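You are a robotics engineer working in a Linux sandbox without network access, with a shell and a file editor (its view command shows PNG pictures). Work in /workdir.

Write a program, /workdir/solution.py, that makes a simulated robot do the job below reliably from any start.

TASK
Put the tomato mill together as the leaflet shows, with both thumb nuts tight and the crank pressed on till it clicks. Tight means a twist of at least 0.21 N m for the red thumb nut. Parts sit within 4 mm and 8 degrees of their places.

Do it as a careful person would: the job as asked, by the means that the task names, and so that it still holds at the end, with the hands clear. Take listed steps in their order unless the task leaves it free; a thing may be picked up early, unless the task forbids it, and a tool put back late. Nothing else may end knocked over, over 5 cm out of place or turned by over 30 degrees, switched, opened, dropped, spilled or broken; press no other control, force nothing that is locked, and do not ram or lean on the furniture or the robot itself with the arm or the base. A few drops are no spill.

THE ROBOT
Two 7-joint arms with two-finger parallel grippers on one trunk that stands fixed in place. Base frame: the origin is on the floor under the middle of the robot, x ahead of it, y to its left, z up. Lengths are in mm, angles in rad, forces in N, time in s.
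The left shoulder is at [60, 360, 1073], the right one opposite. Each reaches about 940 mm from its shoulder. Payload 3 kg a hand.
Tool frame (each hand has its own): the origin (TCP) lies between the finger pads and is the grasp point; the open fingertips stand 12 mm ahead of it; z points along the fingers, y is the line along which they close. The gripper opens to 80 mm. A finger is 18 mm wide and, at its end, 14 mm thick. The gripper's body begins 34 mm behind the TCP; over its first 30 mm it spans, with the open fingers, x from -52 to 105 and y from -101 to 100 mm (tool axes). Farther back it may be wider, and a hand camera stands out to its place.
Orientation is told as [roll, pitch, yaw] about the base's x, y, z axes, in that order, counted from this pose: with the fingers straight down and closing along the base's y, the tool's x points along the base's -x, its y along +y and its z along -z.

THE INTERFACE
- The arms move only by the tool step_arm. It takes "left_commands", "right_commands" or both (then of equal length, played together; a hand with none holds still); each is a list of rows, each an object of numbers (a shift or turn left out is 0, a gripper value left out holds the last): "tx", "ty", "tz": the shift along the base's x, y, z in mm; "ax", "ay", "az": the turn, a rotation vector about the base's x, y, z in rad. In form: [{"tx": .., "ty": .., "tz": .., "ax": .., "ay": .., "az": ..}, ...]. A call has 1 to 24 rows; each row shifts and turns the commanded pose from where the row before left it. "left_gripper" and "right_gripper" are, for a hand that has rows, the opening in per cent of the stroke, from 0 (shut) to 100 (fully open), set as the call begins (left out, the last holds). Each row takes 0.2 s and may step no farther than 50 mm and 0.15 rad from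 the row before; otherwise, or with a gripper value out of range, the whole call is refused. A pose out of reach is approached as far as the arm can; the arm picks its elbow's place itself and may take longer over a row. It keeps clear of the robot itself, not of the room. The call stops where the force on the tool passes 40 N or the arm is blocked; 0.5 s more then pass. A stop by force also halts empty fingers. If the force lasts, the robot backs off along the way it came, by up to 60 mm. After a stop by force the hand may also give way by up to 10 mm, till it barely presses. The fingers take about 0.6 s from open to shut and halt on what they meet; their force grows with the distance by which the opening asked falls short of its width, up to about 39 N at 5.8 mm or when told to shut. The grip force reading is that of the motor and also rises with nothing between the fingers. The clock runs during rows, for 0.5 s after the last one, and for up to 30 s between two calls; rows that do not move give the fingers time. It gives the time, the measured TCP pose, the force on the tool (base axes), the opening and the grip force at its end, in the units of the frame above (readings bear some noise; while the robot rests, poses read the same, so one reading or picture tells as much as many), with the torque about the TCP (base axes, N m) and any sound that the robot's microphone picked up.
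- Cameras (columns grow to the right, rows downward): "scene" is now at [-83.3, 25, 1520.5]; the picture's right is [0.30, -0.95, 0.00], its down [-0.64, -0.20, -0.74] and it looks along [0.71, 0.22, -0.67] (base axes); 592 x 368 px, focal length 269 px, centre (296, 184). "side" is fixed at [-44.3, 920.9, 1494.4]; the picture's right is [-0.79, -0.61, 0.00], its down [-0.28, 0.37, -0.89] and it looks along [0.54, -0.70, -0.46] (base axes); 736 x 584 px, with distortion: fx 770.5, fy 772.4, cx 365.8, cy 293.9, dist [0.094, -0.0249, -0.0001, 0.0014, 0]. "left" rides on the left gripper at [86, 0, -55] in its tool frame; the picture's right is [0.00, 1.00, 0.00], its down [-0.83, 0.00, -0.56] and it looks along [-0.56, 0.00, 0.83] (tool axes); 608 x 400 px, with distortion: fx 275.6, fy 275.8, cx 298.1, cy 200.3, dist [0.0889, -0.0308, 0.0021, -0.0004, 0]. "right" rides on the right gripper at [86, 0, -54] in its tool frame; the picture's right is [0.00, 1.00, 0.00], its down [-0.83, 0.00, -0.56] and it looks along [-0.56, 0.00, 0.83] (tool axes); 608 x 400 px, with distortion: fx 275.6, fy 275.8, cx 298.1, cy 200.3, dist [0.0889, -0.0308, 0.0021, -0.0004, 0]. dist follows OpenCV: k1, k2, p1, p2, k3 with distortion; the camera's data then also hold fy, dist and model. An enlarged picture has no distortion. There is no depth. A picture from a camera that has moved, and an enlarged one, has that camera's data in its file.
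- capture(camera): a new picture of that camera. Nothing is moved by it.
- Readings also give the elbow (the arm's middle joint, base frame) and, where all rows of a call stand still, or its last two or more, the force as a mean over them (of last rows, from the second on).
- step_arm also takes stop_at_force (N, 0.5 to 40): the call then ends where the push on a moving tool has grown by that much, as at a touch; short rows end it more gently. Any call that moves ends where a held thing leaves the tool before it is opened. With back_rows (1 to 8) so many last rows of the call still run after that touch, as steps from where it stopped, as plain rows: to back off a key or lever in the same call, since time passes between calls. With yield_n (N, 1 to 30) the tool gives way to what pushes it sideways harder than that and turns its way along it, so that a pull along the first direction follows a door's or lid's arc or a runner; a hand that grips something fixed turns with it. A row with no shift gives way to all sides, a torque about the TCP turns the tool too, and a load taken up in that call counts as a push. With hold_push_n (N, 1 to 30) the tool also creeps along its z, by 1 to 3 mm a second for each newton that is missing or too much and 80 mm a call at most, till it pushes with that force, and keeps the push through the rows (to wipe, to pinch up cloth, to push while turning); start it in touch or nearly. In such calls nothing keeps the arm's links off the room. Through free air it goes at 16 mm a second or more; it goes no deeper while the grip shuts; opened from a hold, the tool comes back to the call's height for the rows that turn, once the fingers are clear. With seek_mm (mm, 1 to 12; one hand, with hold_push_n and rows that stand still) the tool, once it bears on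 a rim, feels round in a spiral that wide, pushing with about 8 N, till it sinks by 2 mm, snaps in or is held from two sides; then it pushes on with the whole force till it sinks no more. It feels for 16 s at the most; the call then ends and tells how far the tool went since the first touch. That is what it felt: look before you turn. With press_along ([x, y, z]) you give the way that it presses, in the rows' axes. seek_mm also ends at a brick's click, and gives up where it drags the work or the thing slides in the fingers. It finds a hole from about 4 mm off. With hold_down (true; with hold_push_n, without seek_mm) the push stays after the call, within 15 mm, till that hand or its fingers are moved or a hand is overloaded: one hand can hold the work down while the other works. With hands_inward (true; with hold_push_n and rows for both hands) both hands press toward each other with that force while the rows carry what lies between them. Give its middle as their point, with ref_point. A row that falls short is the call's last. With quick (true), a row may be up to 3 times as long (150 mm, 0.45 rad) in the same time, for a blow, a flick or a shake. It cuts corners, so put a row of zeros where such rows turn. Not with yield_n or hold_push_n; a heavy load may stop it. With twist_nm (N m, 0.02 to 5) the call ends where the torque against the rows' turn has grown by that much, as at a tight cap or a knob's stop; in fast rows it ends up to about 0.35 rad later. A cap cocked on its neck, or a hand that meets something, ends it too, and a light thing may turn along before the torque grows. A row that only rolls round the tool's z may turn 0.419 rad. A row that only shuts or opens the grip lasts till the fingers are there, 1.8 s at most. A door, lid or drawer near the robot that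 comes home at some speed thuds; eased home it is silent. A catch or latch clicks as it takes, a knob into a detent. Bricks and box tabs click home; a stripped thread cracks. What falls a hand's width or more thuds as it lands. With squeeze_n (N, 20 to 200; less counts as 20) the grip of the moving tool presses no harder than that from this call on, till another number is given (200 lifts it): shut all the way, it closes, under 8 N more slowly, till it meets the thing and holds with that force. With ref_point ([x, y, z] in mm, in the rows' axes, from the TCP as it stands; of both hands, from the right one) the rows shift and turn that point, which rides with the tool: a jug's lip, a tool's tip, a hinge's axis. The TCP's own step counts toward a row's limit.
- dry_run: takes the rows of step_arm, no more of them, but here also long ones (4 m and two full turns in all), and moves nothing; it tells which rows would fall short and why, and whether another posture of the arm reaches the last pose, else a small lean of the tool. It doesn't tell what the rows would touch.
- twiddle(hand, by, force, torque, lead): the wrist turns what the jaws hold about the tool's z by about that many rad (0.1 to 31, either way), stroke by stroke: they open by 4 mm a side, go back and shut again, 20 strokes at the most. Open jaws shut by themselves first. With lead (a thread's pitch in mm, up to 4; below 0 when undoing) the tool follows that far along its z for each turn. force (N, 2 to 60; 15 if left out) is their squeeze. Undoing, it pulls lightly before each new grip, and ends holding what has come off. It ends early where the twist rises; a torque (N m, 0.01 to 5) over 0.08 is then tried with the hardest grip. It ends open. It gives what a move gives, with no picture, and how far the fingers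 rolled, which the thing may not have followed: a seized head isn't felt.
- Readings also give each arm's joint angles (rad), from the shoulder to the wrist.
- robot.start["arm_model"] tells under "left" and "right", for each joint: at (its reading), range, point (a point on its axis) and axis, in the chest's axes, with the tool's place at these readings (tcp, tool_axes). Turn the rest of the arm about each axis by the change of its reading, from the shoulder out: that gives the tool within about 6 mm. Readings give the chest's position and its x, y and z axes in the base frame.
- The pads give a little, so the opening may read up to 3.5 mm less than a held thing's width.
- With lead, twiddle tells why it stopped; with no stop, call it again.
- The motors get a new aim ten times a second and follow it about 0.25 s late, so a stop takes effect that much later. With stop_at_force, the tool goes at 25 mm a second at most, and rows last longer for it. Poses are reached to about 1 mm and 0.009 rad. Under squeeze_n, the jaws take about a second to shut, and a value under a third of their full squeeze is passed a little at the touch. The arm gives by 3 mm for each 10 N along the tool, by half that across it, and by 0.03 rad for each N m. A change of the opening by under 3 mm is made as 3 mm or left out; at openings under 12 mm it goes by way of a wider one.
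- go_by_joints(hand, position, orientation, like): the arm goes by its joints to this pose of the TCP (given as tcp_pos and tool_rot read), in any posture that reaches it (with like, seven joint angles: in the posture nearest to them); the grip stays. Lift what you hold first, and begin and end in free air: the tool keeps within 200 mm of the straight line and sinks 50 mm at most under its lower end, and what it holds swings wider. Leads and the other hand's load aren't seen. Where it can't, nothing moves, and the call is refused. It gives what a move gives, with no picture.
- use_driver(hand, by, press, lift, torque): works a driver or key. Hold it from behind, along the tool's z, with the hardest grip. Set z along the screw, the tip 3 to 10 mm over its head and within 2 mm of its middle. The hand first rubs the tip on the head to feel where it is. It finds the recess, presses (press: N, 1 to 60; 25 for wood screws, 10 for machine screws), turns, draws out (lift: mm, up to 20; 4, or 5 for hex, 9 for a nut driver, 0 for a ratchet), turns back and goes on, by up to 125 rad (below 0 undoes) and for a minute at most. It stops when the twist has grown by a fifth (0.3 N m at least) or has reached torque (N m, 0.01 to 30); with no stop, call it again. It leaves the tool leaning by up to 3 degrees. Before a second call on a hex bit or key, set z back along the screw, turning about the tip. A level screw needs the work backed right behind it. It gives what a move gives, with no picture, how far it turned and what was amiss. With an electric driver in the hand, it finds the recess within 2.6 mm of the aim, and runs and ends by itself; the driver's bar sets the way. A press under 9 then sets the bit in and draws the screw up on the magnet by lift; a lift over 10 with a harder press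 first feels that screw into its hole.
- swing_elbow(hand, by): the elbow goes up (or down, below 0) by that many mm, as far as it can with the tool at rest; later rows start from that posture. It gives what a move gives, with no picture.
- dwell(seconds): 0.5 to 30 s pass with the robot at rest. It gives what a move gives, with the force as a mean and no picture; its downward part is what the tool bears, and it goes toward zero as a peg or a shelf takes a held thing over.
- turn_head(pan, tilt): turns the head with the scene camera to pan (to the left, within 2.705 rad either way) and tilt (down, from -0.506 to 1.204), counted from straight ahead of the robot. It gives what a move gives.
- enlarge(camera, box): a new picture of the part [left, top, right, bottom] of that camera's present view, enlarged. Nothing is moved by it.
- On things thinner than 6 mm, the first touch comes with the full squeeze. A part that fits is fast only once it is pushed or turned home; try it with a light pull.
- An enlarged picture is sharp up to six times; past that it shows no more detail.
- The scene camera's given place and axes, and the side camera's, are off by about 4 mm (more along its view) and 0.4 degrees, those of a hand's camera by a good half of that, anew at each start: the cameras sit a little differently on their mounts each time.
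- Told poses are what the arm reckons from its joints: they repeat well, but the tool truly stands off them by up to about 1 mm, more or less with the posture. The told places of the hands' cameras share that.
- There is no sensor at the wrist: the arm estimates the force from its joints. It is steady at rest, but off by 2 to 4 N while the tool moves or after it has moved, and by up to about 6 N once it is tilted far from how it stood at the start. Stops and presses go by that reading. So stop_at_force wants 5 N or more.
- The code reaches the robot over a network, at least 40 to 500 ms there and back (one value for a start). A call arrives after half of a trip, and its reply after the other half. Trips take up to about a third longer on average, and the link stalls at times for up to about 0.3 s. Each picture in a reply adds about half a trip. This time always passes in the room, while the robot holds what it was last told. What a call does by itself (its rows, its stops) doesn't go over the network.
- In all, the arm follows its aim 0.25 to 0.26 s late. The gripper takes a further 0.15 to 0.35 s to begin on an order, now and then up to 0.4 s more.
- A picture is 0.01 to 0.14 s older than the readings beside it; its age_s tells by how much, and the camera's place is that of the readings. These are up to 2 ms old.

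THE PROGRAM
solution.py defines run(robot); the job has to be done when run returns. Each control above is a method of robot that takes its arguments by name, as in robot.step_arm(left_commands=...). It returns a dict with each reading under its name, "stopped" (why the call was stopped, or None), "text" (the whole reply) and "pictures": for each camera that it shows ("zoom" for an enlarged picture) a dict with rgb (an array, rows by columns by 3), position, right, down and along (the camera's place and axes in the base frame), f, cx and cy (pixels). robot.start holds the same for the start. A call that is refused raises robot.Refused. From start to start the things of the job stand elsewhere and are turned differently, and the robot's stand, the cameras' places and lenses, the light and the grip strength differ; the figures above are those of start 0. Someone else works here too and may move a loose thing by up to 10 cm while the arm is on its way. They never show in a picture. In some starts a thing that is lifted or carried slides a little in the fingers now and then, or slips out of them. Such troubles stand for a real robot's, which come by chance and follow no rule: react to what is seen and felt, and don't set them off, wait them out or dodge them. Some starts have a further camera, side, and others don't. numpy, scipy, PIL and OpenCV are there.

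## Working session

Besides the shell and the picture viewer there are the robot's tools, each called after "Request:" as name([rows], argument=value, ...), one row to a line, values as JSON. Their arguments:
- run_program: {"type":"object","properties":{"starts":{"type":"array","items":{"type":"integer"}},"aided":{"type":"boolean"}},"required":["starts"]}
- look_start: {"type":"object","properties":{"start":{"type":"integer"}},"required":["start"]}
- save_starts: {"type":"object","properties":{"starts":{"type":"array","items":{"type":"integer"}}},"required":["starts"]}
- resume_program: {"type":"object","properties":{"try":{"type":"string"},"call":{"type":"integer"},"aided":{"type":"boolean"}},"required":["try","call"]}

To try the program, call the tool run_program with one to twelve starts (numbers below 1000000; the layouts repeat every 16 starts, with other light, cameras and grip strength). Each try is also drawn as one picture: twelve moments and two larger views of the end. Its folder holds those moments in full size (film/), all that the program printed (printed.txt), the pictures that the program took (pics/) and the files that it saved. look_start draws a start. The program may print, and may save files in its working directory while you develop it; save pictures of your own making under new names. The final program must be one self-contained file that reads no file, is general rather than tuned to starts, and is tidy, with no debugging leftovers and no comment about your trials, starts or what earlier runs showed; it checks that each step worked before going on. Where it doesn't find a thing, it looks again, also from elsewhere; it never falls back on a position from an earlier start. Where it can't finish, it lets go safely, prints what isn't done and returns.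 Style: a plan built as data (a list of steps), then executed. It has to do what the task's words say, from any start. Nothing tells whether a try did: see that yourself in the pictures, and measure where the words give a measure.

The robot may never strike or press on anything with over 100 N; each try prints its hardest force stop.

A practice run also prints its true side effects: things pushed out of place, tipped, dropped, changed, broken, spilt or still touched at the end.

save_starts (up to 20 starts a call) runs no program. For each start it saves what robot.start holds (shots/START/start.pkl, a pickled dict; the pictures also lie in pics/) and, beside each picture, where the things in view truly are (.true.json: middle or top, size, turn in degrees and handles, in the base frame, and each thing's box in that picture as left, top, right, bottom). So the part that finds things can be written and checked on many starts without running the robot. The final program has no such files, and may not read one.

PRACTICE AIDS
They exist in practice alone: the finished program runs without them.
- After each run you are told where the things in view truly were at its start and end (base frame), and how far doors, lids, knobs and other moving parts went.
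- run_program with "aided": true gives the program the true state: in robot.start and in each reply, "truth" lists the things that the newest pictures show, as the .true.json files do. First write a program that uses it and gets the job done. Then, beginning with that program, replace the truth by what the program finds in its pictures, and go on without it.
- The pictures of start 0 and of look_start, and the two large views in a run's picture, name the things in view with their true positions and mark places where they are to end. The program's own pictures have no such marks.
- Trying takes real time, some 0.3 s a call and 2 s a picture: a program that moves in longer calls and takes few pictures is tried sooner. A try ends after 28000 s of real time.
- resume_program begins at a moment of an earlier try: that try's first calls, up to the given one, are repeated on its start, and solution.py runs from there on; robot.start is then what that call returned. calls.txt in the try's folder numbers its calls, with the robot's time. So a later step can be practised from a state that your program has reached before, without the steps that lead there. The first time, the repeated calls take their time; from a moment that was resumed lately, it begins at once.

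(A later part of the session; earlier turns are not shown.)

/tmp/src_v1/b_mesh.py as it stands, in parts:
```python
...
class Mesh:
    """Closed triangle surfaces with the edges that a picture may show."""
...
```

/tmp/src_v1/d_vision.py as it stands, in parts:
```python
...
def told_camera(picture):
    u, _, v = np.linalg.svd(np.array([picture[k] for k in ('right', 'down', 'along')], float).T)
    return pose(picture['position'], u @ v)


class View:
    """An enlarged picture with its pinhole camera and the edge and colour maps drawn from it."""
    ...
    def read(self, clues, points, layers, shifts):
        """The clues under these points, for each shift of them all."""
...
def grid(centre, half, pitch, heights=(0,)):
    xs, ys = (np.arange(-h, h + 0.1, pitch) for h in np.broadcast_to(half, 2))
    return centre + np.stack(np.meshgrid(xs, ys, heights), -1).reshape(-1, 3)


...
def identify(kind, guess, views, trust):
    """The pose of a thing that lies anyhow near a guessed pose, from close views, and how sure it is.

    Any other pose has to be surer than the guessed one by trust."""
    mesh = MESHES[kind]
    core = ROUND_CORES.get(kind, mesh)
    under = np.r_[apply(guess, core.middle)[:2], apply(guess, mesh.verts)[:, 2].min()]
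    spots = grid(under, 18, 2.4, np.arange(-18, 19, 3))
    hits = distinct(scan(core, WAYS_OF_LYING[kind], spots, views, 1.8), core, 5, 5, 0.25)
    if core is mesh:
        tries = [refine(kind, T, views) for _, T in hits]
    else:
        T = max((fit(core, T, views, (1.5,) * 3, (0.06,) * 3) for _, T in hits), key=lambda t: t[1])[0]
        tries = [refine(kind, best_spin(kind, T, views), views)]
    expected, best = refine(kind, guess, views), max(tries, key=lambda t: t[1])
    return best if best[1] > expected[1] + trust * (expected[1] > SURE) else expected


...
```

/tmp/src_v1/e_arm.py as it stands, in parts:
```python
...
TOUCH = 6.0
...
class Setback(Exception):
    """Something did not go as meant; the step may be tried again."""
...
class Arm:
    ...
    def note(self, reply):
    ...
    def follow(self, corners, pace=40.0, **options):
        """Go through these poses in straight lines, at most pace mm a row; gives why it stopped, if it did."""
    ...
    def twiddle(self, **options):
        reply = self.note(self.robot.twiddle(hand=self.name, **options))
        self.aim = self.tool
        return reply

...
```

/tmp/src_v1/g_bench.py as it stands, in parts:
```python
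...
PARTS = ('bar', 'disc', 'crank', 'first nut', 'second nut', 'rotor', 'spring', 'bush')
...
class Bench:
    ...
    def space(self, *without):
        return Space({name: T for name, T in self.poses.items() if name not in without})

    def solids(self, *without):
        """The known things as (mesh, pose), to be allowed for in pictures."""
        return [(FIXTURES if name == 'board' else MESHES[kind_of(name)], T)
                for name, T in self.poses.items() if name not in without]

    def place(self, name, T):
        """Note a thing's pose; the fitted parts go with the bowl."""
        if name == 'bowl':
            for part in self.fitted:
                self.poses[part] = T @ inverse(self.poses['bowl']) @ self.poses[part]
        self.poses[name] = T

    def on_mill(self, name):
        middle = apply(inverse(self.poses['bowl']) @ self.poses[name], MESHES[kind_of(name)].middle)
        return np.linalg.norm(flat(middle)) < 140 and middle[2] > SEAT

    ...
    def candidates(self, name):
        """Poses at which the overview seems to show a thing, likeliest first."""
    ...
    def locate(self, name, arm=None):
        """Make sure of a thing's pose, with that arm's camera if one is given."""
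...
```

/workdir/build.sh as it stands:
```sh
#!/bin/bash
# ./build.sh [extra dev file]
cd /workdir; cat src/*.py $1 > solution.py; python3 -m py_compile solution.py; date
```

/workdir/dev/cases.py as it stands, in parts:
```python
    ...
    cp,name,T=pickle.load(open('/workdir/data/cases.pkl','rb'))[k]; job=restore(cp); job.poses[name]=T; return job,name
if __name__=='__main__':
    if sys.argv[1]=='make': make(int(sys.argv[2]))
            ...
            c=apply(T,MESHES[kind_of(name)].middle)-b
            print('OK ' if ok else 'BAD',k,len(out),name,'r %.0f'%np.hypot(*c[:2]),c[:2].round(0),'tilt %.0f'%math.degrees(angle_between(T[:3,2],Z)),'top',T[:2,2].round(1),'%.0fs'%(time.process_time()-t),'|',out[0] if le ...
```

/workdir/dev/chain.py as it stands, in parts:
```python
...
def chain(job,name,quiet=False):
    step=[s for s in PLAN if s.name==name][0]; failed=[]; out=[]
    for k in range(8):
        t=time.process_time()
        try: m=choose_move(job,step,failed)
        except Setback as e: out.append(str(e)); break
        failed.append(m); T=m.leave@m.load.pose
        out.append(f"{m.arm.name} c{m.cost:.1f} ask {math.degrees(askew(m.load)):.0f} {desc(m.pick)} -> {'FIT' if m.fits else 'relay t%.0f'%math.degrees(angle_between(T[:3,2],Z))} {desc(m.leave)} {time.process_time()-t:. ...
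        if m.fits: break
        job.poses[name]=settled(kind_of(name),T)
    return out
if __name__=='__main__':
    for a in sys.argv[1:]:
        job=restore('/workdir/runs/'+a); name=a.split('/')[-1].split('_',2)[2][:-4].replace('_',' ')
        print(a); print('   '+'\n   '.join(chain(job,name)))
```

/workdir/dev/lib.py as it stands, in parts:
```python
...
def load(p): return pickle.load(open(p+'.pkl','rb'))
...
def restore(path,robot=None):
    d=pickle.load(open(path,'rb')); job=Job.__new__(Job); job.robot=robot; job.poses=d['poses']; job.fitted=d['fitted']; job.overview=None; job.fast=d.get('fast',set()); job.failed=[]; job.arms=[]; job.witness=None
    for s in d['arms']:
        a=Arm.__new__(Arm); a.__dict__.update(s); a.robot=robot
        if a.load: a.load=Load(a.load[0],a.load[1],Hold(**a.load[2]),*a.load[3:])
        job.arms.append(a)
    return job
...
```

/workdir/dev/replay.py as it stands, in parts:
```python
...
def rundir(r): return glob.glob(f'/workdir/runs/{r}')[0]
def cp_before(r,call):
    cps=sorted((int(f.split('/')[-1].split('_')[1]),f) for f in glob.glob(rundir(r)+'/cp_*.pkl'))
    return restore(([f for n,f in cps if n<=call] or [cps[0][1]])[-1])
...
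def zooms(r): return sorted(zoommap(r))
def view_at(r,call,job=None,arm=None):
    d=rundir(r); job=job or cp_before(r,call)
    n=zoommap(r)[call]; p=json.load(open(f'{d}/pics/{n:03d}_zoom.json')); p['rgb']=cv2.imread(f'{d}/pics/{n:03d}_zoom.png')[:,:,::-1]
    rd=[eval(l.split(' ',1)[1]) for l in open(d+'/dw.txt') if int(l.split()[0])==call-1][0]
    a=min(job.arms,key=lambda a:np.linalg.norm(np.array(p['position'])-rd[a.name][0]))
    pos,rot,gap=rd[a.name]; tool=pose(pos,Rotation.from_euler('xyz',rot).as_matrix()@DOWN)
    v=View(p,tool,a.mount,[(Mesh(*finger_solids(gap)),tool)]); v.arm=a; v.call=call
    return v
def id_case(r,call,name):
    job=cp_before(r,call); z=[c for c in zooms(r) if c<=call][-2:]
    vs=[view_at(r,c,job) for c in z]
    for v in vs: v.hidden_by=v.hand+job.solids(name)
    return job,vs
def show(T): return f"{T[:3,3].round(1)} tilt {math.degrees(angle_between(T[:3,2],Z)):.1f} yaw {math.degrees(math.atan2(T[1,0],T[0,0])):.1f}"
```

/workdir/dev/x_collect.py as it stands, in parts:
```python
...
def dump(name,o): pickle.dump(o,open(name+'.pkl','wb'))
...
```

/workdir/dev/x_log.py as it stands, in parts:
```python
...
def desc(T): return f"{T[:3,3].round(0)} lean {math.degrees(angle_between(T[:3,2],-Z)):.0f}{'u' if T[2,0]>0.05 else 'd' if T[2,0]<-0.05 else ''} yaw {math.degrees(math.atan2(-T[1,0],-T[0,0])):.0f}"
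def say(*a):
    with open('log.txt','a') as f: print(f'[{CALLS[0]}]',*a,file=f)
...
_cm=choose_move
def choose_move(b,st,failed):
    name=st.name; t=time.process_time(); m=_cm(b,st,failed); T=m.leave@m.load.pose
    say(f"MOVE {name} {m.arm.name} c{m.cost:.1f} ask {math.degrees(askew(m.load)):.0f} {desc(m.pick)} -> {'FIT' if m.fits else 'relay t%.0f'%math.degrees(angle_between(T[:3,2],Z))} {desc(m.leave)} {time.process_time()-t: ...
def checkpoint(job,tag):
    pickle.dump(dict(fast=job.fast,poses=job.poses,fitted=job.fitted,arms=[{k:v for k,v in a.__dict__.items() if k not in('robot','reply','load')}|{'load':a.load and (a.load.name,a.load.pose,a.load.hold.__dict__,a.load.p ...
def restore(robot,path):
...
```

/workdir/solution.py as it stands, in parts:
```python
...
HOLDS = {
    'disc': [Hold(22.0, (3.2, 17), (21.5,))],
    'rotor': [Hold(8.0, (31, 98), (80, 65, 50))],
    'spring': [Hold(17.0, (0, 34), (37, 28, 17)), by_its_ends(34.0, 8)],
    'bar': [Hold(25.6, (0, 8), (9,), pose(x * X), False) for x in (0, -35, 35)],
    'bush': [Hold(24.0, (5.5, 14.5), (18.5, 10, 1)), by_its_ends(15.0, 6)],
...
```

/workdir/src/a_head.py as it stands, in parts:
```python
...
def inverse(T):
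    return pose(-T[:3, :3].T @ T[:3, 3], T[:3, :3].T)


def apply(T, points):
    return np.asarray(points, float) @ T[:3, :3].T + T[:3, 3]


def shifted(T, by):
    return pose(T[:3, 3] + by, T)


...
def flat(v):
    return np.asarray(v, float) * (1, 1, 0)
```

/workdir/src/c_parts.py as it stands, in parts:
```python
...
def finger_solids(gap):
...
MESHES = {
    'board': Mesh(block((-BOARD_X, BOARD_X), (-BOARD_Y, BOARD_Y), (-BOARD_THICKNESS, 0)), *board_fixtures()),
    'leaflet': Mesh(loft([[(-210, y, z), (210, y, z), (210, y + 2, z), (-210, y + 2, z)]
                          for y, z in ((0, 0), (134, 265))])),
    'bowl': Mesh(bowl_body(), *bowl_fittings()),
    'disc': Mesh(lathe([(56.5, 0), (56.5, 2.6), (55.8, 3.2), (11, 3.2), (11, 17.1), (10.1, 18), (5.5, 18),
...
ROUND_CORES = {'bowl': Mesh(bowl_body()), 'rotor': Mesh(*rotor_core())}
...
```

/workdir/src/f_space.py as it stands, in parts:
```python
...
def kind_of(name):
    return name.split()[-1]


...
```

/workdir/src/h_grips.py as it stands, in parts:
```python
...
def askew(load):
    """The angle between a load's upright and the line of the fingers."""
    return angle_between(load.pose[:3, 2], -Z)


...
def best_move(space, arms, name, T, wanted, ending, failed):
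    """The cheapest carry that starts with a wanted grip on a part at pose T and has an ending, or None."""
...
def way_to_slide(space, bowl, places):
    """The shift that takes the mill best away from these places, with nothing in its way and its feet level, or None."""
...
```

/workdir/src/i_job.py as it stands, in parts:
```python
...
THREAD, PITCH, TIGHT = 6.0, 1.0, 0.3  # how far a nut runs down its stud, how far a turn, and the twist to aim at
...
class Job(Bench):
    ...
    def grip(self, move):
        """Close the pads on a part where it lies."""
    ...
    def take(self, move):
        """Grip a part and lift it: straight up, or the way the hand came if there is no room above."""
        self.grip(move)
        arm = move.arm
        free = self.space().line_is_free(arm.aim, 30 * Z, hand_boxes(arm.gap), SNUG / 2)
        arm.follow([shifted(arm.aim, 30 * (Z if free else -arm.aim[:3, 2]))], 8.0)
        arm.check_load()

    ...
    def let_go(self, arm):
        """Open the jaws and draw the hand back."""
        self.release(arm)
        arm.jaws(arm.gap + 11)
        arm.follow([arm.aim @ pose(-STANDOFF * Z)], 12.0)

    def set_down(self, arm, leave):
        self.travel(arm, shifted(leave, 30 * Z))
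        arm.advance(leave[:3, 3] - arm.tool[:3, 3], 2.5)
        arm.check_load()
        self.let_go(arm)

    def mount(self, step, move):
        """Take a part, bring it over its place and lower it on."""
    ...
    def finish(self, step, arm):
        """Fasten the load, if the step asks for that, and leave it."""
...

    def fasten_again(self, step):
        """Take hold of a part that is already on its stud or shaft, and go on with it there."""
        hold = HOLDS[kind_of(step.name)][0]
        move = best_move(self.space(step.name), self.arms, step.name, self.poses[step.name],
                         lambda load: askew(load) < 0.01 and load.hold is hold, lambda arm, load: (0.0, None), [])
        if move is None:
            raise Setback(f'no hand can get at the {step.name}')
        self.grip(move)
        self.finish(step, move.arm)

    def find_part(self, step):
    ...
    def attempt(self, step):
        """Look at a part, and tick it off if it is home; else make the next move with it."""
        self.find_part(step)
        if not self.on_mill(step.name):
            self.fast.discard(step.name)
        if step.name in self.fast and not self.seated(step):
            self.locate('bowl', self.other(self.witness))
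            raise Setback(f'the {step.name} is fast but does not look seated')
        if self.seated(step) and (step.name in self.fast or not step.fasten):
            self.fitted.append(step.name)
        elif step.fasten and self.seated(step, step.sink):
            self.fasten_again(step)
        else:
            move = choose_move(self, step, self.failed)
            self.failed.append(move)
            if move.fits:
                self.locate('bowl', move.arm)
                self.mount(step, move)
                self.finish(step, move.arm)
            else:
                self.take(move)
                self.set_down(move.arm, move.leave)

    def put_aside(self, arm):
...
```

```bash
cd /workdir && python3 - <<'E'
def sub(path,a,b):
    s=open(path).read(); assert s.count(a)==1,(path,a,s.count(a)); open(path,'w').write(s.replace(a,b))
sub('src/i_job.py','''    def fasten_again(self, step):
        """Take hold of a part that is already on its stud or shaft, and go on with it there."""
        hold = HOLDS[kind_of(step.name)][0]
        move = best_move(self.space(step.name), self.arms, step.name, self.poses[step.name],
                         lambda load: askew(load) < 0.01 and load.hold is hold, lambda arm, load: (0.0, None), [])
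        if move is None:
            raise Setback(f'no hand can get at the {step.name}')
        self.grip(move)
        self.finish(step, move.arm)
''','''    def take_hold(self, name, askew_by):
        """Grip a thing that is not to be lifted, with the fingers no more than that far askew; gives the arm."""
        move = best_move(self.space(name), self.arms, name, self.poses[name],
                         lambda load: askew(load) < askew_by and load.hold is HOLDS[kind_of(name)][0],
                         lambda arm, load: (0.0, None), [])
        if move is None:
            raise Setback(f'no hand can get at the {name}')
        self.grip(move)
        return move.arm

    def make_room(self, name):
        """Slide the mill by its handle, away from a part that lies too near it to be taken."""
        bowl, shift = self.poses['bowl'], None
        loose = {part: apply(T, MESHES[kind_of(part)].middle) for part, T in self.poses.items()
                 if part in PARTS and not self.on_mill(part)}
        if name in loose and np.linalg.norm(flat(loose[name] - bowl[:3, 3])) < 230:
            shift = way_to_slide(self.space('bowl', *self.fitted), bowl, list(loose.values()))
        if shift is None:
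            raise Setback(f'no hand can get at the {name}')
        arm = self.take_hold('bowl', 0.5)
        self.poses['bowl'], arm.load, start = bowl, None, arm.tool
        arm.follow([shifted(arm.aim, shift)], 3.0, stop_at_force=3 * TOUCH)
        self.place('bowl', shifted(bowl, (arm.tool - start)[:3, 3]))
        self.let_go(arm)
        self.locate('bowl', arm)
''')
sub('src/i_job.py','''            self.fasten_again(step)
        else:
            move = choose_move(self, step, self.failed)
            self.failed.append(move)
            if move.fits:
                self.locate('bowl', move.arm)
                self.mount(step, move)
                self.finish(step, move.arm)
            else:
                self.take(move)
                self.set_down(move.arm, move.leave)
''','''            self.finish(step, self.take_hold(step.name, 0.01))
        elif move := choose_move(self, step, self.failed):
            self.failed.append(move)
            if move.fits:
                self.locate('bowl', move.arm)
                self.mount(step, move)
                self.finish(step, move.arm)
            else:
                self.take(move)
                self.set_down(move.arm, move.leave)
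        else:
            self.make_room(step.name)
''')
sub('dev/x_log.py',"m=_cm(b,st,failed); T=m.leave@m.load.pose\n","m=_cm(b,st,failed)\n    if m is None: say('NO MOVE',name,f'{time.process_time()-t:.1f}s'); return m\n    T=m.leave@m.load.pose\n")
sub('dev/chain.py',"""        except Setback as e: out.append(str(e)); break
""","""        except Setback as e: out.append(str(e)); break
        if m is None:
            bowl=job.poses['bowl']; loose={p:apply(T,MESHES[kind_of(p)].middle) for p,T in job.poses.items() if p in PARTS and not job.on_mill(p)}
            sh=way_to_slide(job.space('bowl',*job.fitted),bowl,list(loose.values())) if name in loose and np.linalg.norm(flat(loose[name]-bowl[:3,3]))<230 else None
            if sh is None: out.append('no slide'); break
            mv=best_move(job.space('bowl'),job.arms,'bowl',bowl,lambda l:askew(l)<0.5,lambda a,l:(0.0,None),[])
            if mv is None: out.append('no handle grip'); break
            out.append(f'SLIDE {sh[:2].round(0)} {mv.arm.name} {desc(mv.pick)} c{mv.cost:.1f} {time.process_time()-t:.1f}s'); job.place('bowl',shifted(bowl,sh)); continue
""")
sub('dev/cases.py',"out[0] if len(sys.argv)>2 or not ok else '')","[o for o in out if not o.startswith(('left','right'))] if len(sys.argv)>2 or not ok else '')")
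E
python3 --version
(timeout 560 python3 -u dev/cases.py "[240,75,154,160,21,64,169,119]" v > /tmp/o1 2>&1 &) ; timeout 560 python3 -u dev/cases.py "[204,118,90,153,18,133,32,73]" v > /tmp/o2 2>&1; sleep 120; cat /tmp/o1 /tmp/o2
```

```text
Python 3.13.15
OK  240 2 bush r 119 [-16. 118.] tilt 0 top [0. 0.] 18s | ['SLIDE [ -0. -40.] left [388.  31. 876.] lean 0 yaw 0 c0.1 16.4s']
OK  75 3 first nut r 124 [  11. -124.] tilt 0 top [0. 0.] 28s | ['SLIDE [-15.  37.] left [381.  11. 877.] lean 0 yaw -0 c0.1 21.6s']
OK  154 3 first nut r 106 [ -29. -102.] tilt 0 top [0. 0.] 34s | ['SLIDE [ 0. 40.] left [390.  29. 877.] lean 0 yaw 180 c0.1 25.5s']
OK  160 3 second nut r 111 [   5. -111.] tilt 0 top [0. 0.] 35s | ['SLIDE [-15.  37.] right [577.  -1. 877.] lean 0 yaw -180 c0.0 24.6s']
OK  21 3 second nut r 109 [   9. -109.] tilt 0 top [0. 0.] 35s | ['SLIDE [-15.  37.] right [537. -16. 877.] lean 0 yaw 180 c0.0 25.4s']
OK  204 3 spring r 126 [-28. 123.] tilt 90 top [-0.9  0.3] 3s | ['SLIDE [ -0. -40.] left [388.  30. 877.] lean 0 yaw 0 c0.1 1.7s']
OK  118 4 bush r 117 [63. 99.] tilt 90 top [1.  0.1] 5s | ['SLIDE [-37. -15.] right [488. -20. 878.] lean 0 yaw -180 c0.0 2.1s']
OK  90 4 bush r 105 [53. 91.] tilt 180 top [0. 0.] 7s | ['SLIDE [-28. -28.] left [589.  31. 876.] lean 0 yaw 180 c0.0 4.3s']
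OK  153 3 disc r 169 [ -5. 169.] tilt 0 top [0. 0.] 9s | ['SLIDE [-40.   0.] left [587.  63. 866.] lean 3 yaw -93 c0.2 4.8s']
OK  18 3 disc r 127 [-15. 127.] tilt 0 top [0. 0.] 9s | ['SLIDE [ 37. -15.] left [535. 160. 876.] lean 0 yaw -95 c0.0 5.1s']
BAD 133 1 disc r 106 [-103.   26.] tilt 0 top [0. 0.] 5s | ['no slide']
OK  32 2 bar r 134 [ -15. -133.] tilt 0 top [0. 0.] 1s | ['SLIDE [ 0. 40.] left [388.  30. 876.] lean 0 yaw 0 c0.1 0.8s']
OK  73 2 bar r 122 [ 75. -96.] tilt 0 top [0. 0.] 1s | ['SLIDE [-15.  37.] right [579.  -3. 877.] lean 0 yaw -180 c0.0 0.8s']
```

```bash
cd /workdir && cat /tmp/o1; cat dev/replay.py; ls -lt /tmp/*.py | head; cat runs/048_start349/printed.txt
```

```text
OK  240 2 bush r 119 [-16. 118.] tilt 0 top [0. 0.] 18s | ['SLIDE [ -0. -40.] left [388.  31. 876.] lean 0 yaw 0 c0.1 16.4s']
OK  75 3 first nut r 124 [  11. -124.] tilt 0 top [0. 0.] 28s | ['SLIDE [-15.  37.] left [381.  11. 877.] lean 0 yaw -0 c0.1 21.6s']
OK  154 3 first nut r 106 [ -29. -102.] tilt 0 top [0. 0.] 34s | ['SLIDE [ 0. 40.] left [390.  29. 877.] lean 0 yaw 180 c0.1 25.5s']
OK  160 3 second nut r 111 [   5. -111.] tilt 0 top [0. 0.] 35s | ['SLIDE [-15.  37.] right [577.  -1. 877.] lean 0 yaw -180 c0.0 24.6s']
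OK  21 3 second nut r 109 [   9. -109.] tilt 0 top [0. 0.] 35s | ['SLIDE [-15.  37.] right [537. -16. 877.] lean 0 yaw 180 c0.0 25.4s']
OK  64 4 second nut r 120 [  -8. -119.] tilt 180 top [0. 0.] 14s | ['SLIDE [ 0. 40.] left [380.  13. 877.] lean 0 yaw -1 c0.1 9.4s']
OK  169 4 first nut r 119 [   5. -119.] tilt 180 top [0. 0.] 14s | ['SLIDE [ 0. 40.] right [438. -20. 877.] lean 0 yaw 0 c0.0 9.5s']
exec(open('/workdir/dev/lib.py').read())
import re
def rundir(r): return glob.glob(f'/workdir/runs/{r}')[0]
def cp_before(r,call):
    cps=sorted((int(f.split('/')[-1].split('_')[1]),f) for f in glob.glob(rundir(r)+'/cp_*.pkl'))
    return restore(([f for n,f in cps if n<=call] or [cps[0][1]])[-1])
def zoommap(r):
    pics=sorted(int(f.split('/')[-1][:-10]) for f in glob.glob(rundir(r)+'/pics/*_zoom.json'))
    calls=[int(l.split()[0]) for l in open(rundir(r)+'/calls.txt') if l.strip().endswith('enlarge')]
    return dict(zip(calls,pics))
def zooms(r): return sorted(zoommap(r))
def view_at(r,call,job=None,arm=None):
    d=rundir(r); job=job or cp_before(r,call)
    n=zoommap(r)[call]; p=json.load(open(f'{d}/pics/{n:03d}_zoom.json')); p['rgb']=cv2.imread(f'{d}/pics/{n:03d}_zoom.png')[:,:,::-1]
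    rd=[eval(l.split(' ',1)[1]) for l in open(d+'/dw.txt') if int(l.split()[0])==call-1][0]
    a=min(job.arms,key=lambda a:np.linalg.norm(np.array(p['position'])-rd[a.name][0]))
    pos,rot,gap=rd[a.name]; tool=pose(pos,Rotation.from_euler('xyz',rot).as_matrix()@DOWN)
    v=View(p,tool,a.mount,[(Mesh(*finger_solids(gap)),tool)]); v.arm=a; v.call=call
    return v
def id_case(r,call,name):
    job=cp_before(r,call); z=[c for c in zooms(r) if c<=call][-2:]
    vs=[view_at(r,c,job) for c in z]
    for v in vs: v.hidden_by=v.hand+job.solids(name)
    return job,vs
def show(T): return f"{T[:3,3].round(1)} tilt {math.degrees(angle_between(T[:3,2],Z)):.1f} yaw {math.degrees(math.atan2(T[1,0],T[0,0])):.1f}"
-rw-r--r-- 1 agent agent  1659 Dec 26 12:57 /tmp/t2.py
-rw-r--r-- 1 agent agent   385 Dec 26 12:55 /tmp/t1.py
-rw-r--r-- 1 agent agent  1078 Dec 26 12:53 /tmp/m.py
-rw-r--r-- 1 agent agent  6811 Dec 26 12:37 /tmp/y.py
-rw-r--r-- 1 agent agent   542 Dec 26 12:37 /tmp/x.py
-rw-r--r-- 1 agent agent 85958 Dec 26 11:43 /tmp/final_v3.py
-rw-r--r-- 1 agent agent 85756 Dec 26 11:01 /tmp/final_v2.py
-rw-r--r-- 1 agent agent 85150 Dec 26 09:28 /tmp/final_v1.py
-rw-r--r-- 1 agent agent   647 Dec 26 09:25 /tmp/t.py
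-rw-r--r-- 1 agent agent  1499 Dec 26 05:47 /tmp/t3.py
rotor: the rotor is nowhere to be seen
rotor: the rotor is nowhere to be seen
rotor: the rotor is nowhere to be seen
rotor: the rotor is nowhere to be seen
rotor: the rotor is nowhere to be seen
rotor: the rotor is nowhere to be seen
The mill is put together.
```

```bash
cd /workdir && cat /tmp/m.py; ls runs/048_start349/pics/*_zoom.json | sed 's/.*\///; s/_zoom.json//' | sort -n | head -130 | tr '\n' ' '; echo; cat runs/048_start349/pics/186_zoom.json; grep -l "" runs/*_start{13,29,109,333}/log.txt 2>/dev/null
```

```text
import sys; sys.path.insert(0,'/workdir/dev')
from lib import *
def view(n):
    f=f'/workdir/runs/048_start349/pics/{n}_zoom.png'; d=json.load(open(f[:-3]+'json')); d['rgb']=cv2.imread(f)[:,:,::-1]
    return View(d,np.eye(4),told_camera(d),[])
ims=[]
for a,b in ((186,190),(204,207),(260,263),(2531,2534)):
    vs=[view(a),view(b)]; guess=pose((708,335,756)); core=ROUND_CORES['rotor']; mesh=MESHES['rotor']
    under=np.r_[apply(guess,core.middle)[:2],754]; spots=grid(under,18,2.4,np.arange(-18,19,3))
    hits=distinct(scan(core,WAYS_OF_LYING['rotor'],spots,vs,1.8),core,5,5,0.25)
    fits=[fit(core,T,vs,(1.5,)*3,(0.06,)*3) for _,T in hits]
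    print(a,[(round(h[0],2),round(s,2),T[:3,3].round(0),round(math.degrees(angle_between(T[:3,2],Z)))) for h,(T,s) in zip(hits,fits)])
    T=max(fits,key=lambda t:t[1])[0]; T2=best_spin('rotor',T,vs); T3,s=refine('rotor',T2,vs); print('  ',round(s,2),paint_agrees(mesh,T3,vs),T3[:3,3].round(1),math.degrees(math.atan2(T3[1,0],T3[0,0])))
    if a!=260: ims+=[cv2.resize(draw(v,[(mesh,T3)]),(456,300)) for v in vs]
sheet(ims,cols=3)
005 007 012 015 017 019 023 026 028 030 033 035 038 040 042 045 049 051 053 056 058 060 063 065 068 070 075 079 084 087 089 093 097 100 104 109 111 113 117 121 124 128 133 136 143 147 154 158 164 167 173 179 186 190 195 199 204 207 212 214 216 218 220 223 225 227 229 231 235 238 240 242 244 246 248 250 252 254 260 263 266 270 273 276 281 283 285 287 289 291 293 295 297 299 304 306 308 310 312 314 316 318 320 323 328 331 335 338 343 346 351 353 355 357 359 361 363 365 367 369 374 376 378 380 382 384 386 388 390 392 
{"position": [594.0, 342.6, 1010.6], "right": [0.0343, 0.9994, 0.0025], "down": [0.8255, -0.0298, 0.5637], "along": [0.5635, -0.0174, -0.826], "f": 594.6, "cx": 304.9, "cy": 253.9, "age_s": 0.027}runs/026_start13/log.txt
runs/033_start29/log.txt
runs/035_start109/log.txt
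```

```bash
cd /workdir && grep -n "id .*rotor" runs/026_start13/log.txt runs/033_start29/log.txt runs/035_start109/log.txt | head -12; cat > /tmp/m2.py <<'E'
import sys; sys.path.insert(0,'/workdir/dev')
from lib import *
D='/workdir/runs/048_start349/pics/'
ns=sorted(int(f.split('/')[-1][:-10]) for f in glob.glob(D+'*_zoom.json'))
for n in ns[:110]:
    d=json.load(open(f'{D}{n:03d}_zoom.json')); print(n,d['position'],round(d['f']),end=' | ')
E
python3 /tmp/m2.py
```

```text
runs/026_start13/log.txt:9:[100]   id 0.78 rotor [685.9 326.5 756.1] tilt 33.7 yaw -161.6
runs/026_start13/log.txt:25:[155]   id 0.79 rotor [685.8 326.5 756.4] tilt 33.8 yaw -161.6
runs/026_start13/log.txt:38:[198]   id 0.86 rotor [579.3 -20.6 822. ] tilt 0.1 yaw -90.8
runs/033_start29/log.txt:9:[155]   id 0.33 rotor [692.2 325.2 750.8] tilt 29.7 yaw 34.1
runs/033_start29/log.txt:10:[163]   id 0.23 rotor [338.  155.8 718.3] tilt 22.3 yaw 139.2
runs/033_start29/log.txt:11:[170]   id 0.31 rotor [333.1 410.2 746.1] tilt 110.9 yaw -148.6
runs/033_start29/log.txt:12:[221]   id 0.84 rotor [685.9 326.6 755.6] tilt 33.7 yaw -161.7
runs/033_start29/log.txt:34:[425]   id 0.82 rotor [685.9 326.6 756. ] tilt 33.8 yaw -161.6
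runs/033_start29/log.txt:47:[479]   id 0.85 rotor [579.5 -19.2 822. ] tilt 0.1 yaw -91.2
runs/035_start109/log.txt:9:[154]   id 0.28 rotor [685.1 318.2 736.1] tilt 33.6 yaw 62.8
runs/035_start109/log.txt:10:[162]   id 0.22 rotor [352.  158.7 719.2] tilt 22.3 yaw 143.5
runs/035_start109/log.txt:11:[170]   id 0.28 rotor [703.4 329.6 743.4] tilt 6.0 yaw -153.6
5 [282.7, 232.5, 1263.4] 880 | 7 [282.7, 232.5, 1263.4] 880 | 12 [282.7, -233.1, 1261.3] 868 | 15 [282.7, -233.1, 1261.3] 862 | 17 [282.9, 232.6, 1263.5] 284 | 19 [282.7, -233.1, 1261.3] 284 | 23 [322.5, 247.5, 1258.8] 284 | 26 [322.5, 247.5, 1258.8] 686 | 28 [322.5, 247.5, 1258.8] 810 | 30 [322.5, 247.5, 1258.8] 952 | 33 [322.5, 247.5, 1258.8] 668 | 35 [322.5, 247.5, 1258.8] 786 | 38 [322.5, 247.5, 1258.8] 928 | 40 [322.5, 247.5, 1258.8] 653 | 42 [322.5, 247.6, 1258.8] 770 | 45 [322.5, 247.5, 1258.8] 911 | 49 [321.5, -287.7, 1254.7] 284 | 51 [321.5, -287.7, 1254.7] 686 | 53 [321.5, -287.7, 1254.7] 810 | 56 [321.5, -287.7, 1254.7] 954 | 58 [321.5, -287.7, 1254.7] 668 | 60 [321.5, -287.7, 1254.7] 786 | 63 [321.5, -287.7, 1254.7] 928 | 65 [321.5, -287.7, 1254.7] 653 | 68 [321.5, -287.7, 1254.7] 770 | 70 [321.5, -287.7, 1254.7] 911 | 75 [492.3, -171.2, 1096.9] 469 | 79 [459.7, 43.5, 1096.6] 469 | 84 [606.0, 136.9, 1120.6] 465 | 87 [606.0, 136.9, 1120.7] 854 | 89 [606.0, 136.9, 1120.7] 854 | 93 [584.7, 11.4, 1164.1] 458 | 97 [440.7, 82.0, 1112.6] 465 | 100 [550.0, -33.5, 1163.9] 460 | 104 [436.7, -91.5, 1121.2] 465 | 109 [440.4, 58.7, 1117.0] 465 | 111 [440.4, 58.7, 1117.0] 865 | 113 [440.4, 58.7, 1117.0] 871 | 117 [550.1, -3.3, 1160.3] 460 | 121 [436.5, -115.0, 1109.0] 467 | 124 [584.5, -52.5, 1160.9] 460 | 128 [598.4, -178.6, 1116.6] 465 | 133 [667.5, -470.6, 1024.3] 471 | 136 [500.5, -331.6, 1024.0] 469 | 143 [288.0, 307.0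, 973.4] 661 | 147 [430.5, 392.0, 973.7] 665 | 154 [354.8, -368.8, 959.2] 716 | 158 [467.8, -482.0, 959.0] 716 | 164 [433.0, -278.8, 922.4] 1220 | 167 [305.2, -240.4, 922.2] 1208 | 173 [504.6, -268.1, 922.5] 1207 | 179 [517.7, -135.9, 923.0] 1220 | 186 [594.0, 342.6, 1010.6] 595 | 190 [726.3, 460.7, 1011.0] 595 | 195 [412.5, 272.4, 1021.5] 595 | 199 [238.8, 241.4, 1021.5] 595 | 204 [554.3, 334.3, 1018.3] 595 | 207 [688.5, 449.2, 1017.6] 595 | 212 [394.2, 127.8, 1141.4] 284 | 214 [394.2, 127.8, 1141.4] 453 | 216 [394.2, 127.8, 1141.4] 566 | 218 [394.2, 127.8, 1141.4] 687 | 220 [394.2, 127.8, 1141.4] 508 | 223 [394.2, 127.8, 1141.4] 617 | 225 [394.2, 127.8, 1141.4] 750 | 227 [394.2, 127.8, 1141.4] 558 | 229 [394.2, 127.8, 1141.4] 678 | 231 [394.2, 127.8, 1141.4] 803 | 235 [427.0, -380.6, 1137.9] 284 | 238 [427.0, -380.6, 1137.9] 591 | 240 [427.0, -380.6, 1137.9] 697 | 242 [427.0, -380.6, 1137.9] 795 | 244 [427.0, -380.6, 1137.9] 516 | 246 [427.0, -380.6, 1137.9] 604 | 248 [427.0, -380.6, 1137.9] 706 | 250 [427.0, -380.6, 1137.9] 428 | 252 [427.0, -380.6, 1137.9] 525 | 254 [427.0, -380.6, 1137.9] 614 | 260 [592.7, 345.2, 1011.5] 595 | 263 [723.4, 464.4, 1011.4] 595 | 266 [693.4, 450.2, 1011.2] 595 | 270 [560.1, 334.1, 1011.1] 595 | 273 [480.2, 461.2, 1006.5] 595 | 276 [484.3, 284.5, 1006.8] 595 | 281 [427.1, 339.0, 1141.3] 284 | 283 [427.1, 339.0, 1141.3] 591 | 285 [427.1, 339.0, 1141.3] 693 | 287 [427.1, 339.0, 1141.3] 795 | 289 [427.1, 339.0, 1141.3] 518 | 291 [427.1, 339.0, 1141.3] 604 | 293 [427.1, 339.0, 1141.3] 706 | 295 [427.1, 339.0, 1141.3] 429 | 297 [427.1, 339.0, 1141.3] 528 | 299 [427.1, 339.0, 1141.3] 615 | 304 [393.8, -168.2, 1137.8] 284 | 306 [393.8, -168.2, 1137.8] 453 | 308 [393.8, -168.2, 1137.8] 566 | 310 [393.8, -168.2, 1137.8] 691 | 312 [393.8, -168.2,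 1137.8] 508 | 314 [393.8, -168.2, 1137.8] 617 | 316 [393.8, -168.2, 1137.8] 749 | 318 [393.8, -168.2, 1137.8] 555 | 320 [393.8, -168.2, 1137.8] 674 | 323 [393.8, -168.2, 1137.8] 804 | 328 [592.8, 341.8, 1011.5] 595 | 331 [725.0, 459.6, 1011.2] 595 | 335 [682.7, 451.1, 1011.2] 595 | 338 [548.6, 335.3, 1010.9] 594 | 343 [245.0, 247.2, 1021.6] 595 | 346 [417.6, 285.2, 1021.3] 595 | 
```

```bash
cd /workdir && cat > /tmp/m3.py <<'E'
import sys; sys.path.insert(0,'/workdir/dev')
from lib import *
D='/workdir/runs/048_start349/pics/'
job=restore(sorted(glob.glob('/workdir/runs/033_start29/cp_*disc.pkl'))[0]); truth=job.poses['rotor']; print(truth.round(2))
def view(n,arm):
    d=json.load(open(f'{D}{n:03d}_zoom.json')); d['rgb']=cv2.imread(f'{D}{n:03d}_zoom.png')[:,:,::-1]
    tool=told_camera(d)@inverse(arm.mount); return View(d,tool,arm.mount,[(Mesh(*finger_solids(80)),tool)])
def overview(L,R):
    tiles,wide=[],[]
    for arm,ns in zip(job.arms,(L,R)):
        wide.append(view(ns[0],arm))
        for n,(x,y) in zip(ns[1:],itertools.product((60, 240, 420), (-110, 80, 270))):
            tiles.append((grid(apply(job.poses['board'],(-x*arm.side,y,-3)),105,3.0),view(n,arm)))
    return tiles,wide
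ns=sorted(int(f.split('/')[-1][:-10]) for f in glob.glob(D+'*_zoom.json'))
def run10(a): k=ns.index(a); return ns[k:k+10]
core=ROUND_CORES['rotor']
del job.poses['rotor']
if __name__=='__main__':
  print('true core middle',apply(truth,core.middle))
  for a,b in ((23,49),(212,235),(281,304)):
    job.overview=overview(run10(a),run10(b)); c=job.candidates('rotor')
    for T in c: print(a,'cand middle',apply(T,core.middle).round(0),'origin',T[:3,3].round(0),'axis',T[:3,2].round(2),'lowest',apply(T,MESHES['rotor'].verts)[:,2].min().round(1))
    pickle.dump(c,open(f'/tmp/c{a}.pkl','wb'))
E
timeout 500 python3 -u /tmp/m3.py
```

```text
[[ -0.79   0.34   0.51 685.92]
 [ -0.26  -0.94   0.22 326.57]
 [  0.55   0.04   0.83 755.56]
 [  0.     0.     0.     1.  ]]
true core middle [711.21 337.38 796.72]
23 cand middle [711. 337. 795.] origin [688. 327. 753.] axis [0.48 0.22 0.85] lowest 725.6
23 cand middle [727. 341. 773.] origin [681. 325. 763.] axis [0.93 0.31 0.21] lowest 712.8
23 cand middle [672. 326. 797.] origin [697. 329. 755.] axis [-0.5  -0.06  0.86] lowest 728.7
212 cand middle [714. 340. 791.] origin [685. 326. 753.] axis [0.59 0.28 0.76] lowest 719.6
212 cand middle [682. 325. 791.] origin [710. 343. 754.] axis [-0.56 -0.36  0.74] lowest 719.7
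212 cand middle [737. 354. 780.] origin [697. 333. 760.] axis [0.82 0.41 0.4 ] lowest 713.2
281 cand middle [715. 338. 791.] origin [687. 327. 752.] axis [0.57 0.23 0.79] lowest 720.4
281 cand middle [670. 330. 791.] origin [703. 331. 754.] axis [-0.67 -0.02  0.74] lowest 719.8
281 cand middle [595. 241. 795.] origin [621. 231. 755.] axis [-0.52  0.21  0.83] lowest 725.5
```

```bash
cd /workdir && python3 - <<'E'
def sub(path,a,b):
    s=open(path).read(); assert s.count(a)==1,(path,a,s.count(a)); open(path,'w').write(s.replace(a,b))
sub('src/d_vision.py',"under = np.r_[apply(guess, core.middle)[:2], apply(guess, mesh.verts)[:, 2].min()]",
"under = np.r_[apply(guess, core.middle)[:2], min(guess[2, 3], apply(guess, core.verts)[:, 2].min())]")
E
cat > /tmp/m4.py <<'E'
exec(open('/tmp/m3.py').read().replace("__name__=='__main__'","0"))
for a,pairs in ((23,[(186,190),(204,207)]),(212,[(260,263)]),(281,[(328,331)])):
    c=pickle.load(open(f'/tmp/c{a}.pkl','rb'))
    for p in pairs:
        vs=[view(n,job.arms[0]) for n in p]
        for v in vs: v.hidden_by=v.hand+job.solids('rotor')
        for g in c[:2]:
            T,s=identify('rotor',g,vs,0.0); print(a,p,round(s,2),T[:3,3].round(1),T[:3,2].round(2),T[:3,0].round(2))
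E
timeout 500 python3 -u /tmp/m4.py; cat dev/regress.py
```

```text
[[ -0.79   0.34   0.51 685.92]
 [ -0.26  -0.94   0.22 326.57]
 [  0.55   0.04   0.83 755.56]
 [  0.     0.     0.     1.  ]]
23 (186, 190) 0.66 [685.4 326.2 753.7] [0.5  0.23 0.83] [-0.79 -0.26  0.55]
23 (186, 190) 0.66 [685.3 326.4 754.2] [0.51 0.22 0.83] [-0.79 -0.26  0.56]
23 (204, 207) 0.69 [686.2 326.2 753.5] [0.5  0.23 0.83] [-0.79 -0.26  0.55]
23 (204, 207) 0.69 [686.1 326.3 753.5] [0.5  0.23 0.84] [-0.79 -0.26  0.55]
212 (260, 263) 0.65 [685.4 326.1 753.6] [0.5  0.23 0.83] [-0.79 -0.26  0.55]
212 (260, 263) 0.35 [693.8 328.  745.9] [0.2  0.15 0.97] [-0.89 -0.39  0.24]
281 (328, 331) 0.64 [685.5 325.9 752.9] [0.5  0.23 0.84] [-0.79 -0.27  0.55]
281 (328, 331) 0.24 [712.4 346.8 807.2] [-0.56 -0.43 -0.71] [ 0.65 -0.76 -0.04]
import sys; sys.path.insert(0,'/workdir/dev')
from chain import *
import re
runs=sorted(glob.glob('/workdir/runs/033_*')+glob.glob('/workdir/runs/035_*')+glob.glob('/workdir/runs/040_*')+glob.glob('/workdir/runs/030_start23'))[int(sys.argv[1])::2]
for r in runs:
    log=open(r+'/log.txt').read()
    for st in PLAN:
        cps=sorted((int(f.split('/')[-1].split('_')[1]),f) for f in glob.glob(r+'/cp_*_'+st.name.replace(' ','_')+'.pkl'))
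        if not cps: continue
        job=restore(cps[0][1])
        if st.name not in job.poses: continue
        old=re.findall(r'MOVE '+st.name+r' (\w+ c[\d.]+ ask \d+) .*?-> (FIT|relay)',log)
        old=old[:[b for a,b in old].index('FIT')+1] if any(b=='FIT' for a,b in old) else old
        out=chain(job,st.name)
        if len(out)>len(old) or len(out)>1 or 'FIT' not in out[-1]: print(r[-12:],st.name,old,'\n     '+'\n     '.join(out))
```

```bash
cd /workdir && for d in runs/033_* runs/035_* runs/040_*; do n=$(grep -c "id 0\.[0-4]" $d/log.txt); [ $n -gt 0 ] && echo "$d: $(grep "id 0\.[0-4]" $d/log.txt | awk '{printf "%s%s:%s ", $1,$4,$3}')"; done; grep -h "" runs/04[168]_*/printed.txt | sort | uniq -c
```

```text
runs/033_start24: [150]rotor:0.21 [158]rotor:0.23 [164]rotor:0.20 [216]rotor:0.23 [224]rotor:0.23 [230]rotor:0.21 [282]rotor:0.20 
runs/033_start25: [151]rotor:0.20 
runs/033_start26: [150]rotor:0.19 
runs/033_start28: [149]rotor:0.18 
runs/033_start29: [155]rotor:0.33 [163]rotor:0.23 [170]rotor:0.31 [235]bush:0.23 [241]bush:0.25 [250]bush:0.24 [303]bush:0.20 [309]bush:0.12 [315]bush:0.18 
runs/033_start43: [147]rotor:0.17 
runs/035_start100: [138]rotor:0.20 [165]disc:0.49 [221]rotor:0.25 [290]spring:0.18 [356]bar:0.29 [437]bush:0.23 [517]nut:0.00 [616]nut:0.28 [687]nut:0.00 [821]crank:0.13 
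runs/035_start101: [152]rotor:0.22 [236]rotor:0.28 [305]spring:0.20 [371]bar:0.24 [452]bush:0.23 [526]nut:0.00 [626]nut:0.27 [719]crank:0.00 
runs/035_start102: [153]rotor:0.18 [183]disc:0.45 [239]rotor:0.24 [306]spring:0.21 
runs/035_start103: [153]rotor:0.17 [159]rotor:0.26 [167]rotor:0.13 [219]rotor:0.18 [305]rotor:0.19 [312]rotor:0.49 [372]spring:0.21 [437]bar:0.28 [616]bush:0.21 [690]nut:0.00 [853]nut:0.00 [897]nut:0.00 [1034]crank:0.15 
runs/035_start105: [149]rotor:0.20 [228]rotor:0.27 [296]spring:0.09 [362]bar:0.22 [520]nut:0.00 [615]nut:0.00 [711]crank:0.37 
runs/035_start108: [151]rotor:0.21 [184]disc:0.47 [240]rotor:0.20 [308]spring:0.21 [373]bar:0.27 [454]bush:0.45 [530]nut:0.00 [625]nut:0.00 [724]crank:0.27 
runs/035_start109: [154]rotor:0.28 [162]rotor:0.22 [170]rotor:0.28 [239]bush:0.32 [248]bush:0.29 [254]bush:0.22 [305]bush:0.31 [314]bush:0.33 [320]bush:0.21 [437]rotor:0.23 [504]spring:0.20 [564]bar:0.27 [788]nut:0.00 [880]nut:0.00 [972]crank:0.33 
runs/035_start111: [231]rotor:0.34 [295]spring:0.21 [357]bar:0.30 [435]bush:0.28 [675]nut:0.05 [769]nut:0.33 [859]crank:0.29 
runs/040_start208: [139]rotor:0.35 [147]rotor:0.20 [155]rotor:0.29 [207]rotor:0.18 [215]rotor:0.37 [221]rotor:0.24 [273]rotor:0.38 [281]rotor:0.20 [289]rotor:0.24 [341]rotor:0.19 [349]rotor:0.37 [826]nut:0.00 
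runs/040_start209: [147]rotor:0.20 
runs/040_start210: [149]rotor:0.16 
runs/040_start211: [151]rotor:0.23 
runs/040_start212: [138]rotor:0.21 
runs/040_start214: [151]rotor:0.20 
runs/040_start218: [150]rotor:0.20 
      1 Not fitted: bush, first nut, second nut, crank
      1 Not fitted: crank
     22 The mill is put together.
      2 bar: the bar has slipped out
     19 bush: no hand can get at the bush
      1 bush: the bush has slipped out
      2 bush: the bush is not where it was
     13 crank: no hand can get at the crank
      4 crank: the crank has slipped out
      1 crank: the crank is not where it was
      6 rotor: the rotor is nowhere to be seen
      1 second nut: the second nut has slipped out
      2 second nut: the second nut is not where it was
      2 spring: the spring has slipped out
```

```bash
cd /workdir && cat > /tmp/m5.py <<'E'
exec(open('/workdir/dev/replay.py').read())
for r in sys.argv[1:]:
    job=cp_before(r,0); log=open(rundir(r)+'/log.txt').read()
    ids=[(int(a),float(b)) for a,b in re.findall(r'\[(\d+)\]   id ([\d.]+) rotor',log)]
    truth=job.poses.pop('rotor',None); 
    for n in ('spring','bush'): job.poses.pop(n,None)
    z=zooms(r); vs=[view_at(r,c,job) for c in z[:30]]
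    k=[i for i,v in enumerate(vs) if v.focal<300][2]
    tiles,wide=[],[]
    for arm,part in zip(job.arms,(vs[k:k+10],vs[k+10:k+20])):
        wide.append(part[0])
        for v,(x,y) in zip(part[1:],itertools.product((60, 240, 420), (-110, 80, 270))):
            tiles.append((grid(apply(job.poses['board'],(-x*arm.side,y,-3)),105,3.0),v))
    job.overview=tiles,wide; c=job.candidates('rotor'); core=ROUND_CORES['rotor']
    print(r,'truth',show(truth) if truth is not None else None,'mid',apply(truth,core.middle).round(0) if truth is not None else None,ids[:4])
    for T,(call,old) in zip(c,ids):
        _,v2=id_case(r,call,'rotor')
        for v in v2: v.hidden_by=v.hand+job.solids('rotor')
        T2,s=identify('rotor',T,v2,0.0); print('    cand',apply(T,core.middle).round(0),T[:3,2].round(2),'old',old,'new',round(s,2),show(T2))
        if s>0.5: break
E
(timeout 560 python3 -u /tmp/m5.py 040_start208 040_start209 040_start210 033_start24 035_start103 > /tmp/o1 2>&1 &) ; timeout 560 python3 -u /tmp/m5.py 040_start211 040_start212 040_start214 040_start218 033_start25 > /tmp/o2 2>&1; sleep 20; cat /tmp/o1 /tmp/o2
```

```text
040_start208 truth [829.  254.4 746.7] tilt 36.7 yaw 165.0 mid [855. 269. 786.] [(139, 0.35), (147, 0.2), (155, 0.29), (207, 0.18)]
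    cand [857. 274. 791.] [0.52 0.28 0.8 ] old 0.35 new 0.78 [827.8 259.6 755.9] tilt 36.7 yaw 166.9
040_start209 truth [729.1 387.7 755.3] tilt 25.1 yaw 99.5 mid [750. 392. 800.] [(147, 0.2), (155, 0.8), (226, 0.79), (281, 0.88)]
    cand [525. 357. 799.] [-0.09 -0.2   0.98] old 0.2 new 0.2 [538.6 367.2 737. ] tilt 17.0 yaw -81.9
    cand [754. 393. 794.] [0.47 0.1  0.88] old 0.8 new 0.81 [729.1 387.7 755.4] tilt 25.1 yaw 99.5
040_start210 truth [766.9 268.3 741.5] tilt 9.9 yaw 2.2 mid [768. 260. 790.] [(149, 0.16), (155, 0.78), (226, 0.78), (282, 0.88)]
    cand [700. 344. 794.] [-0.55 -0.16  0.82] old 0.16 new 0.18 [723.3 340.2 737.6] tilt 20.3 yaw -32.2
    cand [757. 259. 800.] [-0.11 -0.13  0.99] old 0.78 new 0.78 [766.9 268.3 741.4] tilt 9.9 yaw 2.2
033_start24 truth [668.6 264.9 755.6] tilt 31.0 yaw 76.2 mid [694. 260. 798.] [(150, 0.21), (158, 0.23), (164, 0.2), (216, 0.23)]
    cand [385. 373. 799.] [-0.14 -0.13  0.98] old 0.21 new 0.21 [400.4 378.  738.1] tilt 21.4 yaw 144.1
    cand [693. 258. 797.] [ 0.43 -0.11  0.9 ] old 0.23 new 0.75 [668.4 264.7 755.2] tilt 31.0 yaw 76.2
035_start103 truth [641.1 224.3 751. ] tilt 41.0 yaw 28.9 mid [672. 235. 788.] [(153, 0.17), (159, 0.26), (167, 0.13), (219, 0.18)]
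    cand [595. 335. 793.] [-0.55 -0.1   0.83] old 0.17 new 0.17 [624.7 347.2 739. ] tilt 27.2 yaw 86.2
    cand [679. 236. 790.] [0.6  0.21 0.77] old 0.26 new 0.68 [645.1 225.5 756. ] tilt 41.1 yaw 109.8
040_start211 truth [660.4 295.5 748.8] tilt 26.7 yaw -159.0 mid [679. 307. 793.] [(151, 0.23), (157, 0.8), (231, 0.81), (282, 0.87)]
    cand [675. 307. 797.] [0.35 0.24 0.9 ] old 0.23 new 0.77 [660.5 295.  748.4] tilt 26.9 yaw -158.8
040_start212 truth [816.5 265.2 754.7] tilt 23.0 yaw 5.1 mid [814. 246. 800.] [(138, 0.21), (144, 0.84), (212, 0.83), (267, 0.88)]
    cand [801. 356. 794.] [-0.55 -0.1   0.83] old 0.21 new 0.21 [823.4 350.2 738.4] tilt 24.3 yaw 159.4
    cand [816. 244. 797.] [-0.07 -0.38  0.92] old 0.84 new 0.84 [816.5 265.2 754.7] tilt 23.0 yaw 5.1
040_start214 truth [699.7 328.1 754.2] tilt 0.1 yaw 41.9 mid [700. 328. 804.] [(151, 0.2), (159, 0.86), (229, 0.86), (283, 0.86)]
    cand [478. 317. 798.] [-0.3  -0.14  0.94] old 0.2 new 0.21 [489.  311.3 738.6] tilt 22.8 yaw 82.4
    cand [703. 328. 800.] [-0.02  0.    1.  ] old 0.86 new 0.86 [699.7 328.1 754.2] tilt 0.1 yaw 41.9
040_start218 truth [686.1 254.3 750. ] tilt 24.9 yaw -124.1 mid [700. 270. 795.] [(150, 0.2), (158, 0.79), (226, 0.79), (280, 0.9)]
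    cand [616. 138. 794.] [-0.53  0.17  0.83] old 0.2 new 0.21 [633.7 122.6 738.8] tilt 21.3 yaw 167.0
    cand [697. 268. 791.] [0.52 0.36 0.77] old 0.79 new 0.79 [686.1 254.4 750. ] tilt 24.9 yaw -124.1
033_start25 truth [706.4 408.7 754.7] tilt 15.5 yaw -22.7 mid [695. 416. 802.] [(151, 0.2), (157, 0.87), (231, 0.87), (286, 0.86)]
    cand [667. 288. 794.] [-0.53  0.02  0.85] old 0.2 new 0.2 [699.4 284.4 738.1] tilt 26.2 yaw -155.3
    cand [696. 416. 800.] [-0.23  0.14  0.96] old 0.87 new 0.87 [706.4 408.7 754.7] tilt 15.5 yaw -22.7
```

```bash
cd /workdir && cat > /tmp/x.py <<'E'
import glob
def _run(robot):
    print(robot._r.start['text'][-500:])
    r=robot.dwell(seconds=0.5); job=restore(robot,sorted(glob.glob('/workdir/runs/040_start208/cp_*first_nut.pkl'))[0])
    for a in job.arms: a.note(r); a.aim=a.tool
    arm=min(job.arms,key=lambda a:a.tool[2,3])
    print(desc(arm.tool),arm.gap,arm.joints)
    r=arm.twiddle(by=20.0,lead=PITCH,torque=TIGHT); print(r['text'][-500:],arm.tool[:3,3],arm.gap)
E
cat dev/x_log.py /tmp/x.py > /tmp/y.py; ./build.sh /tmp/y.py
```

```text
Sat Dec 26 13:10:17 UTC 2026
```

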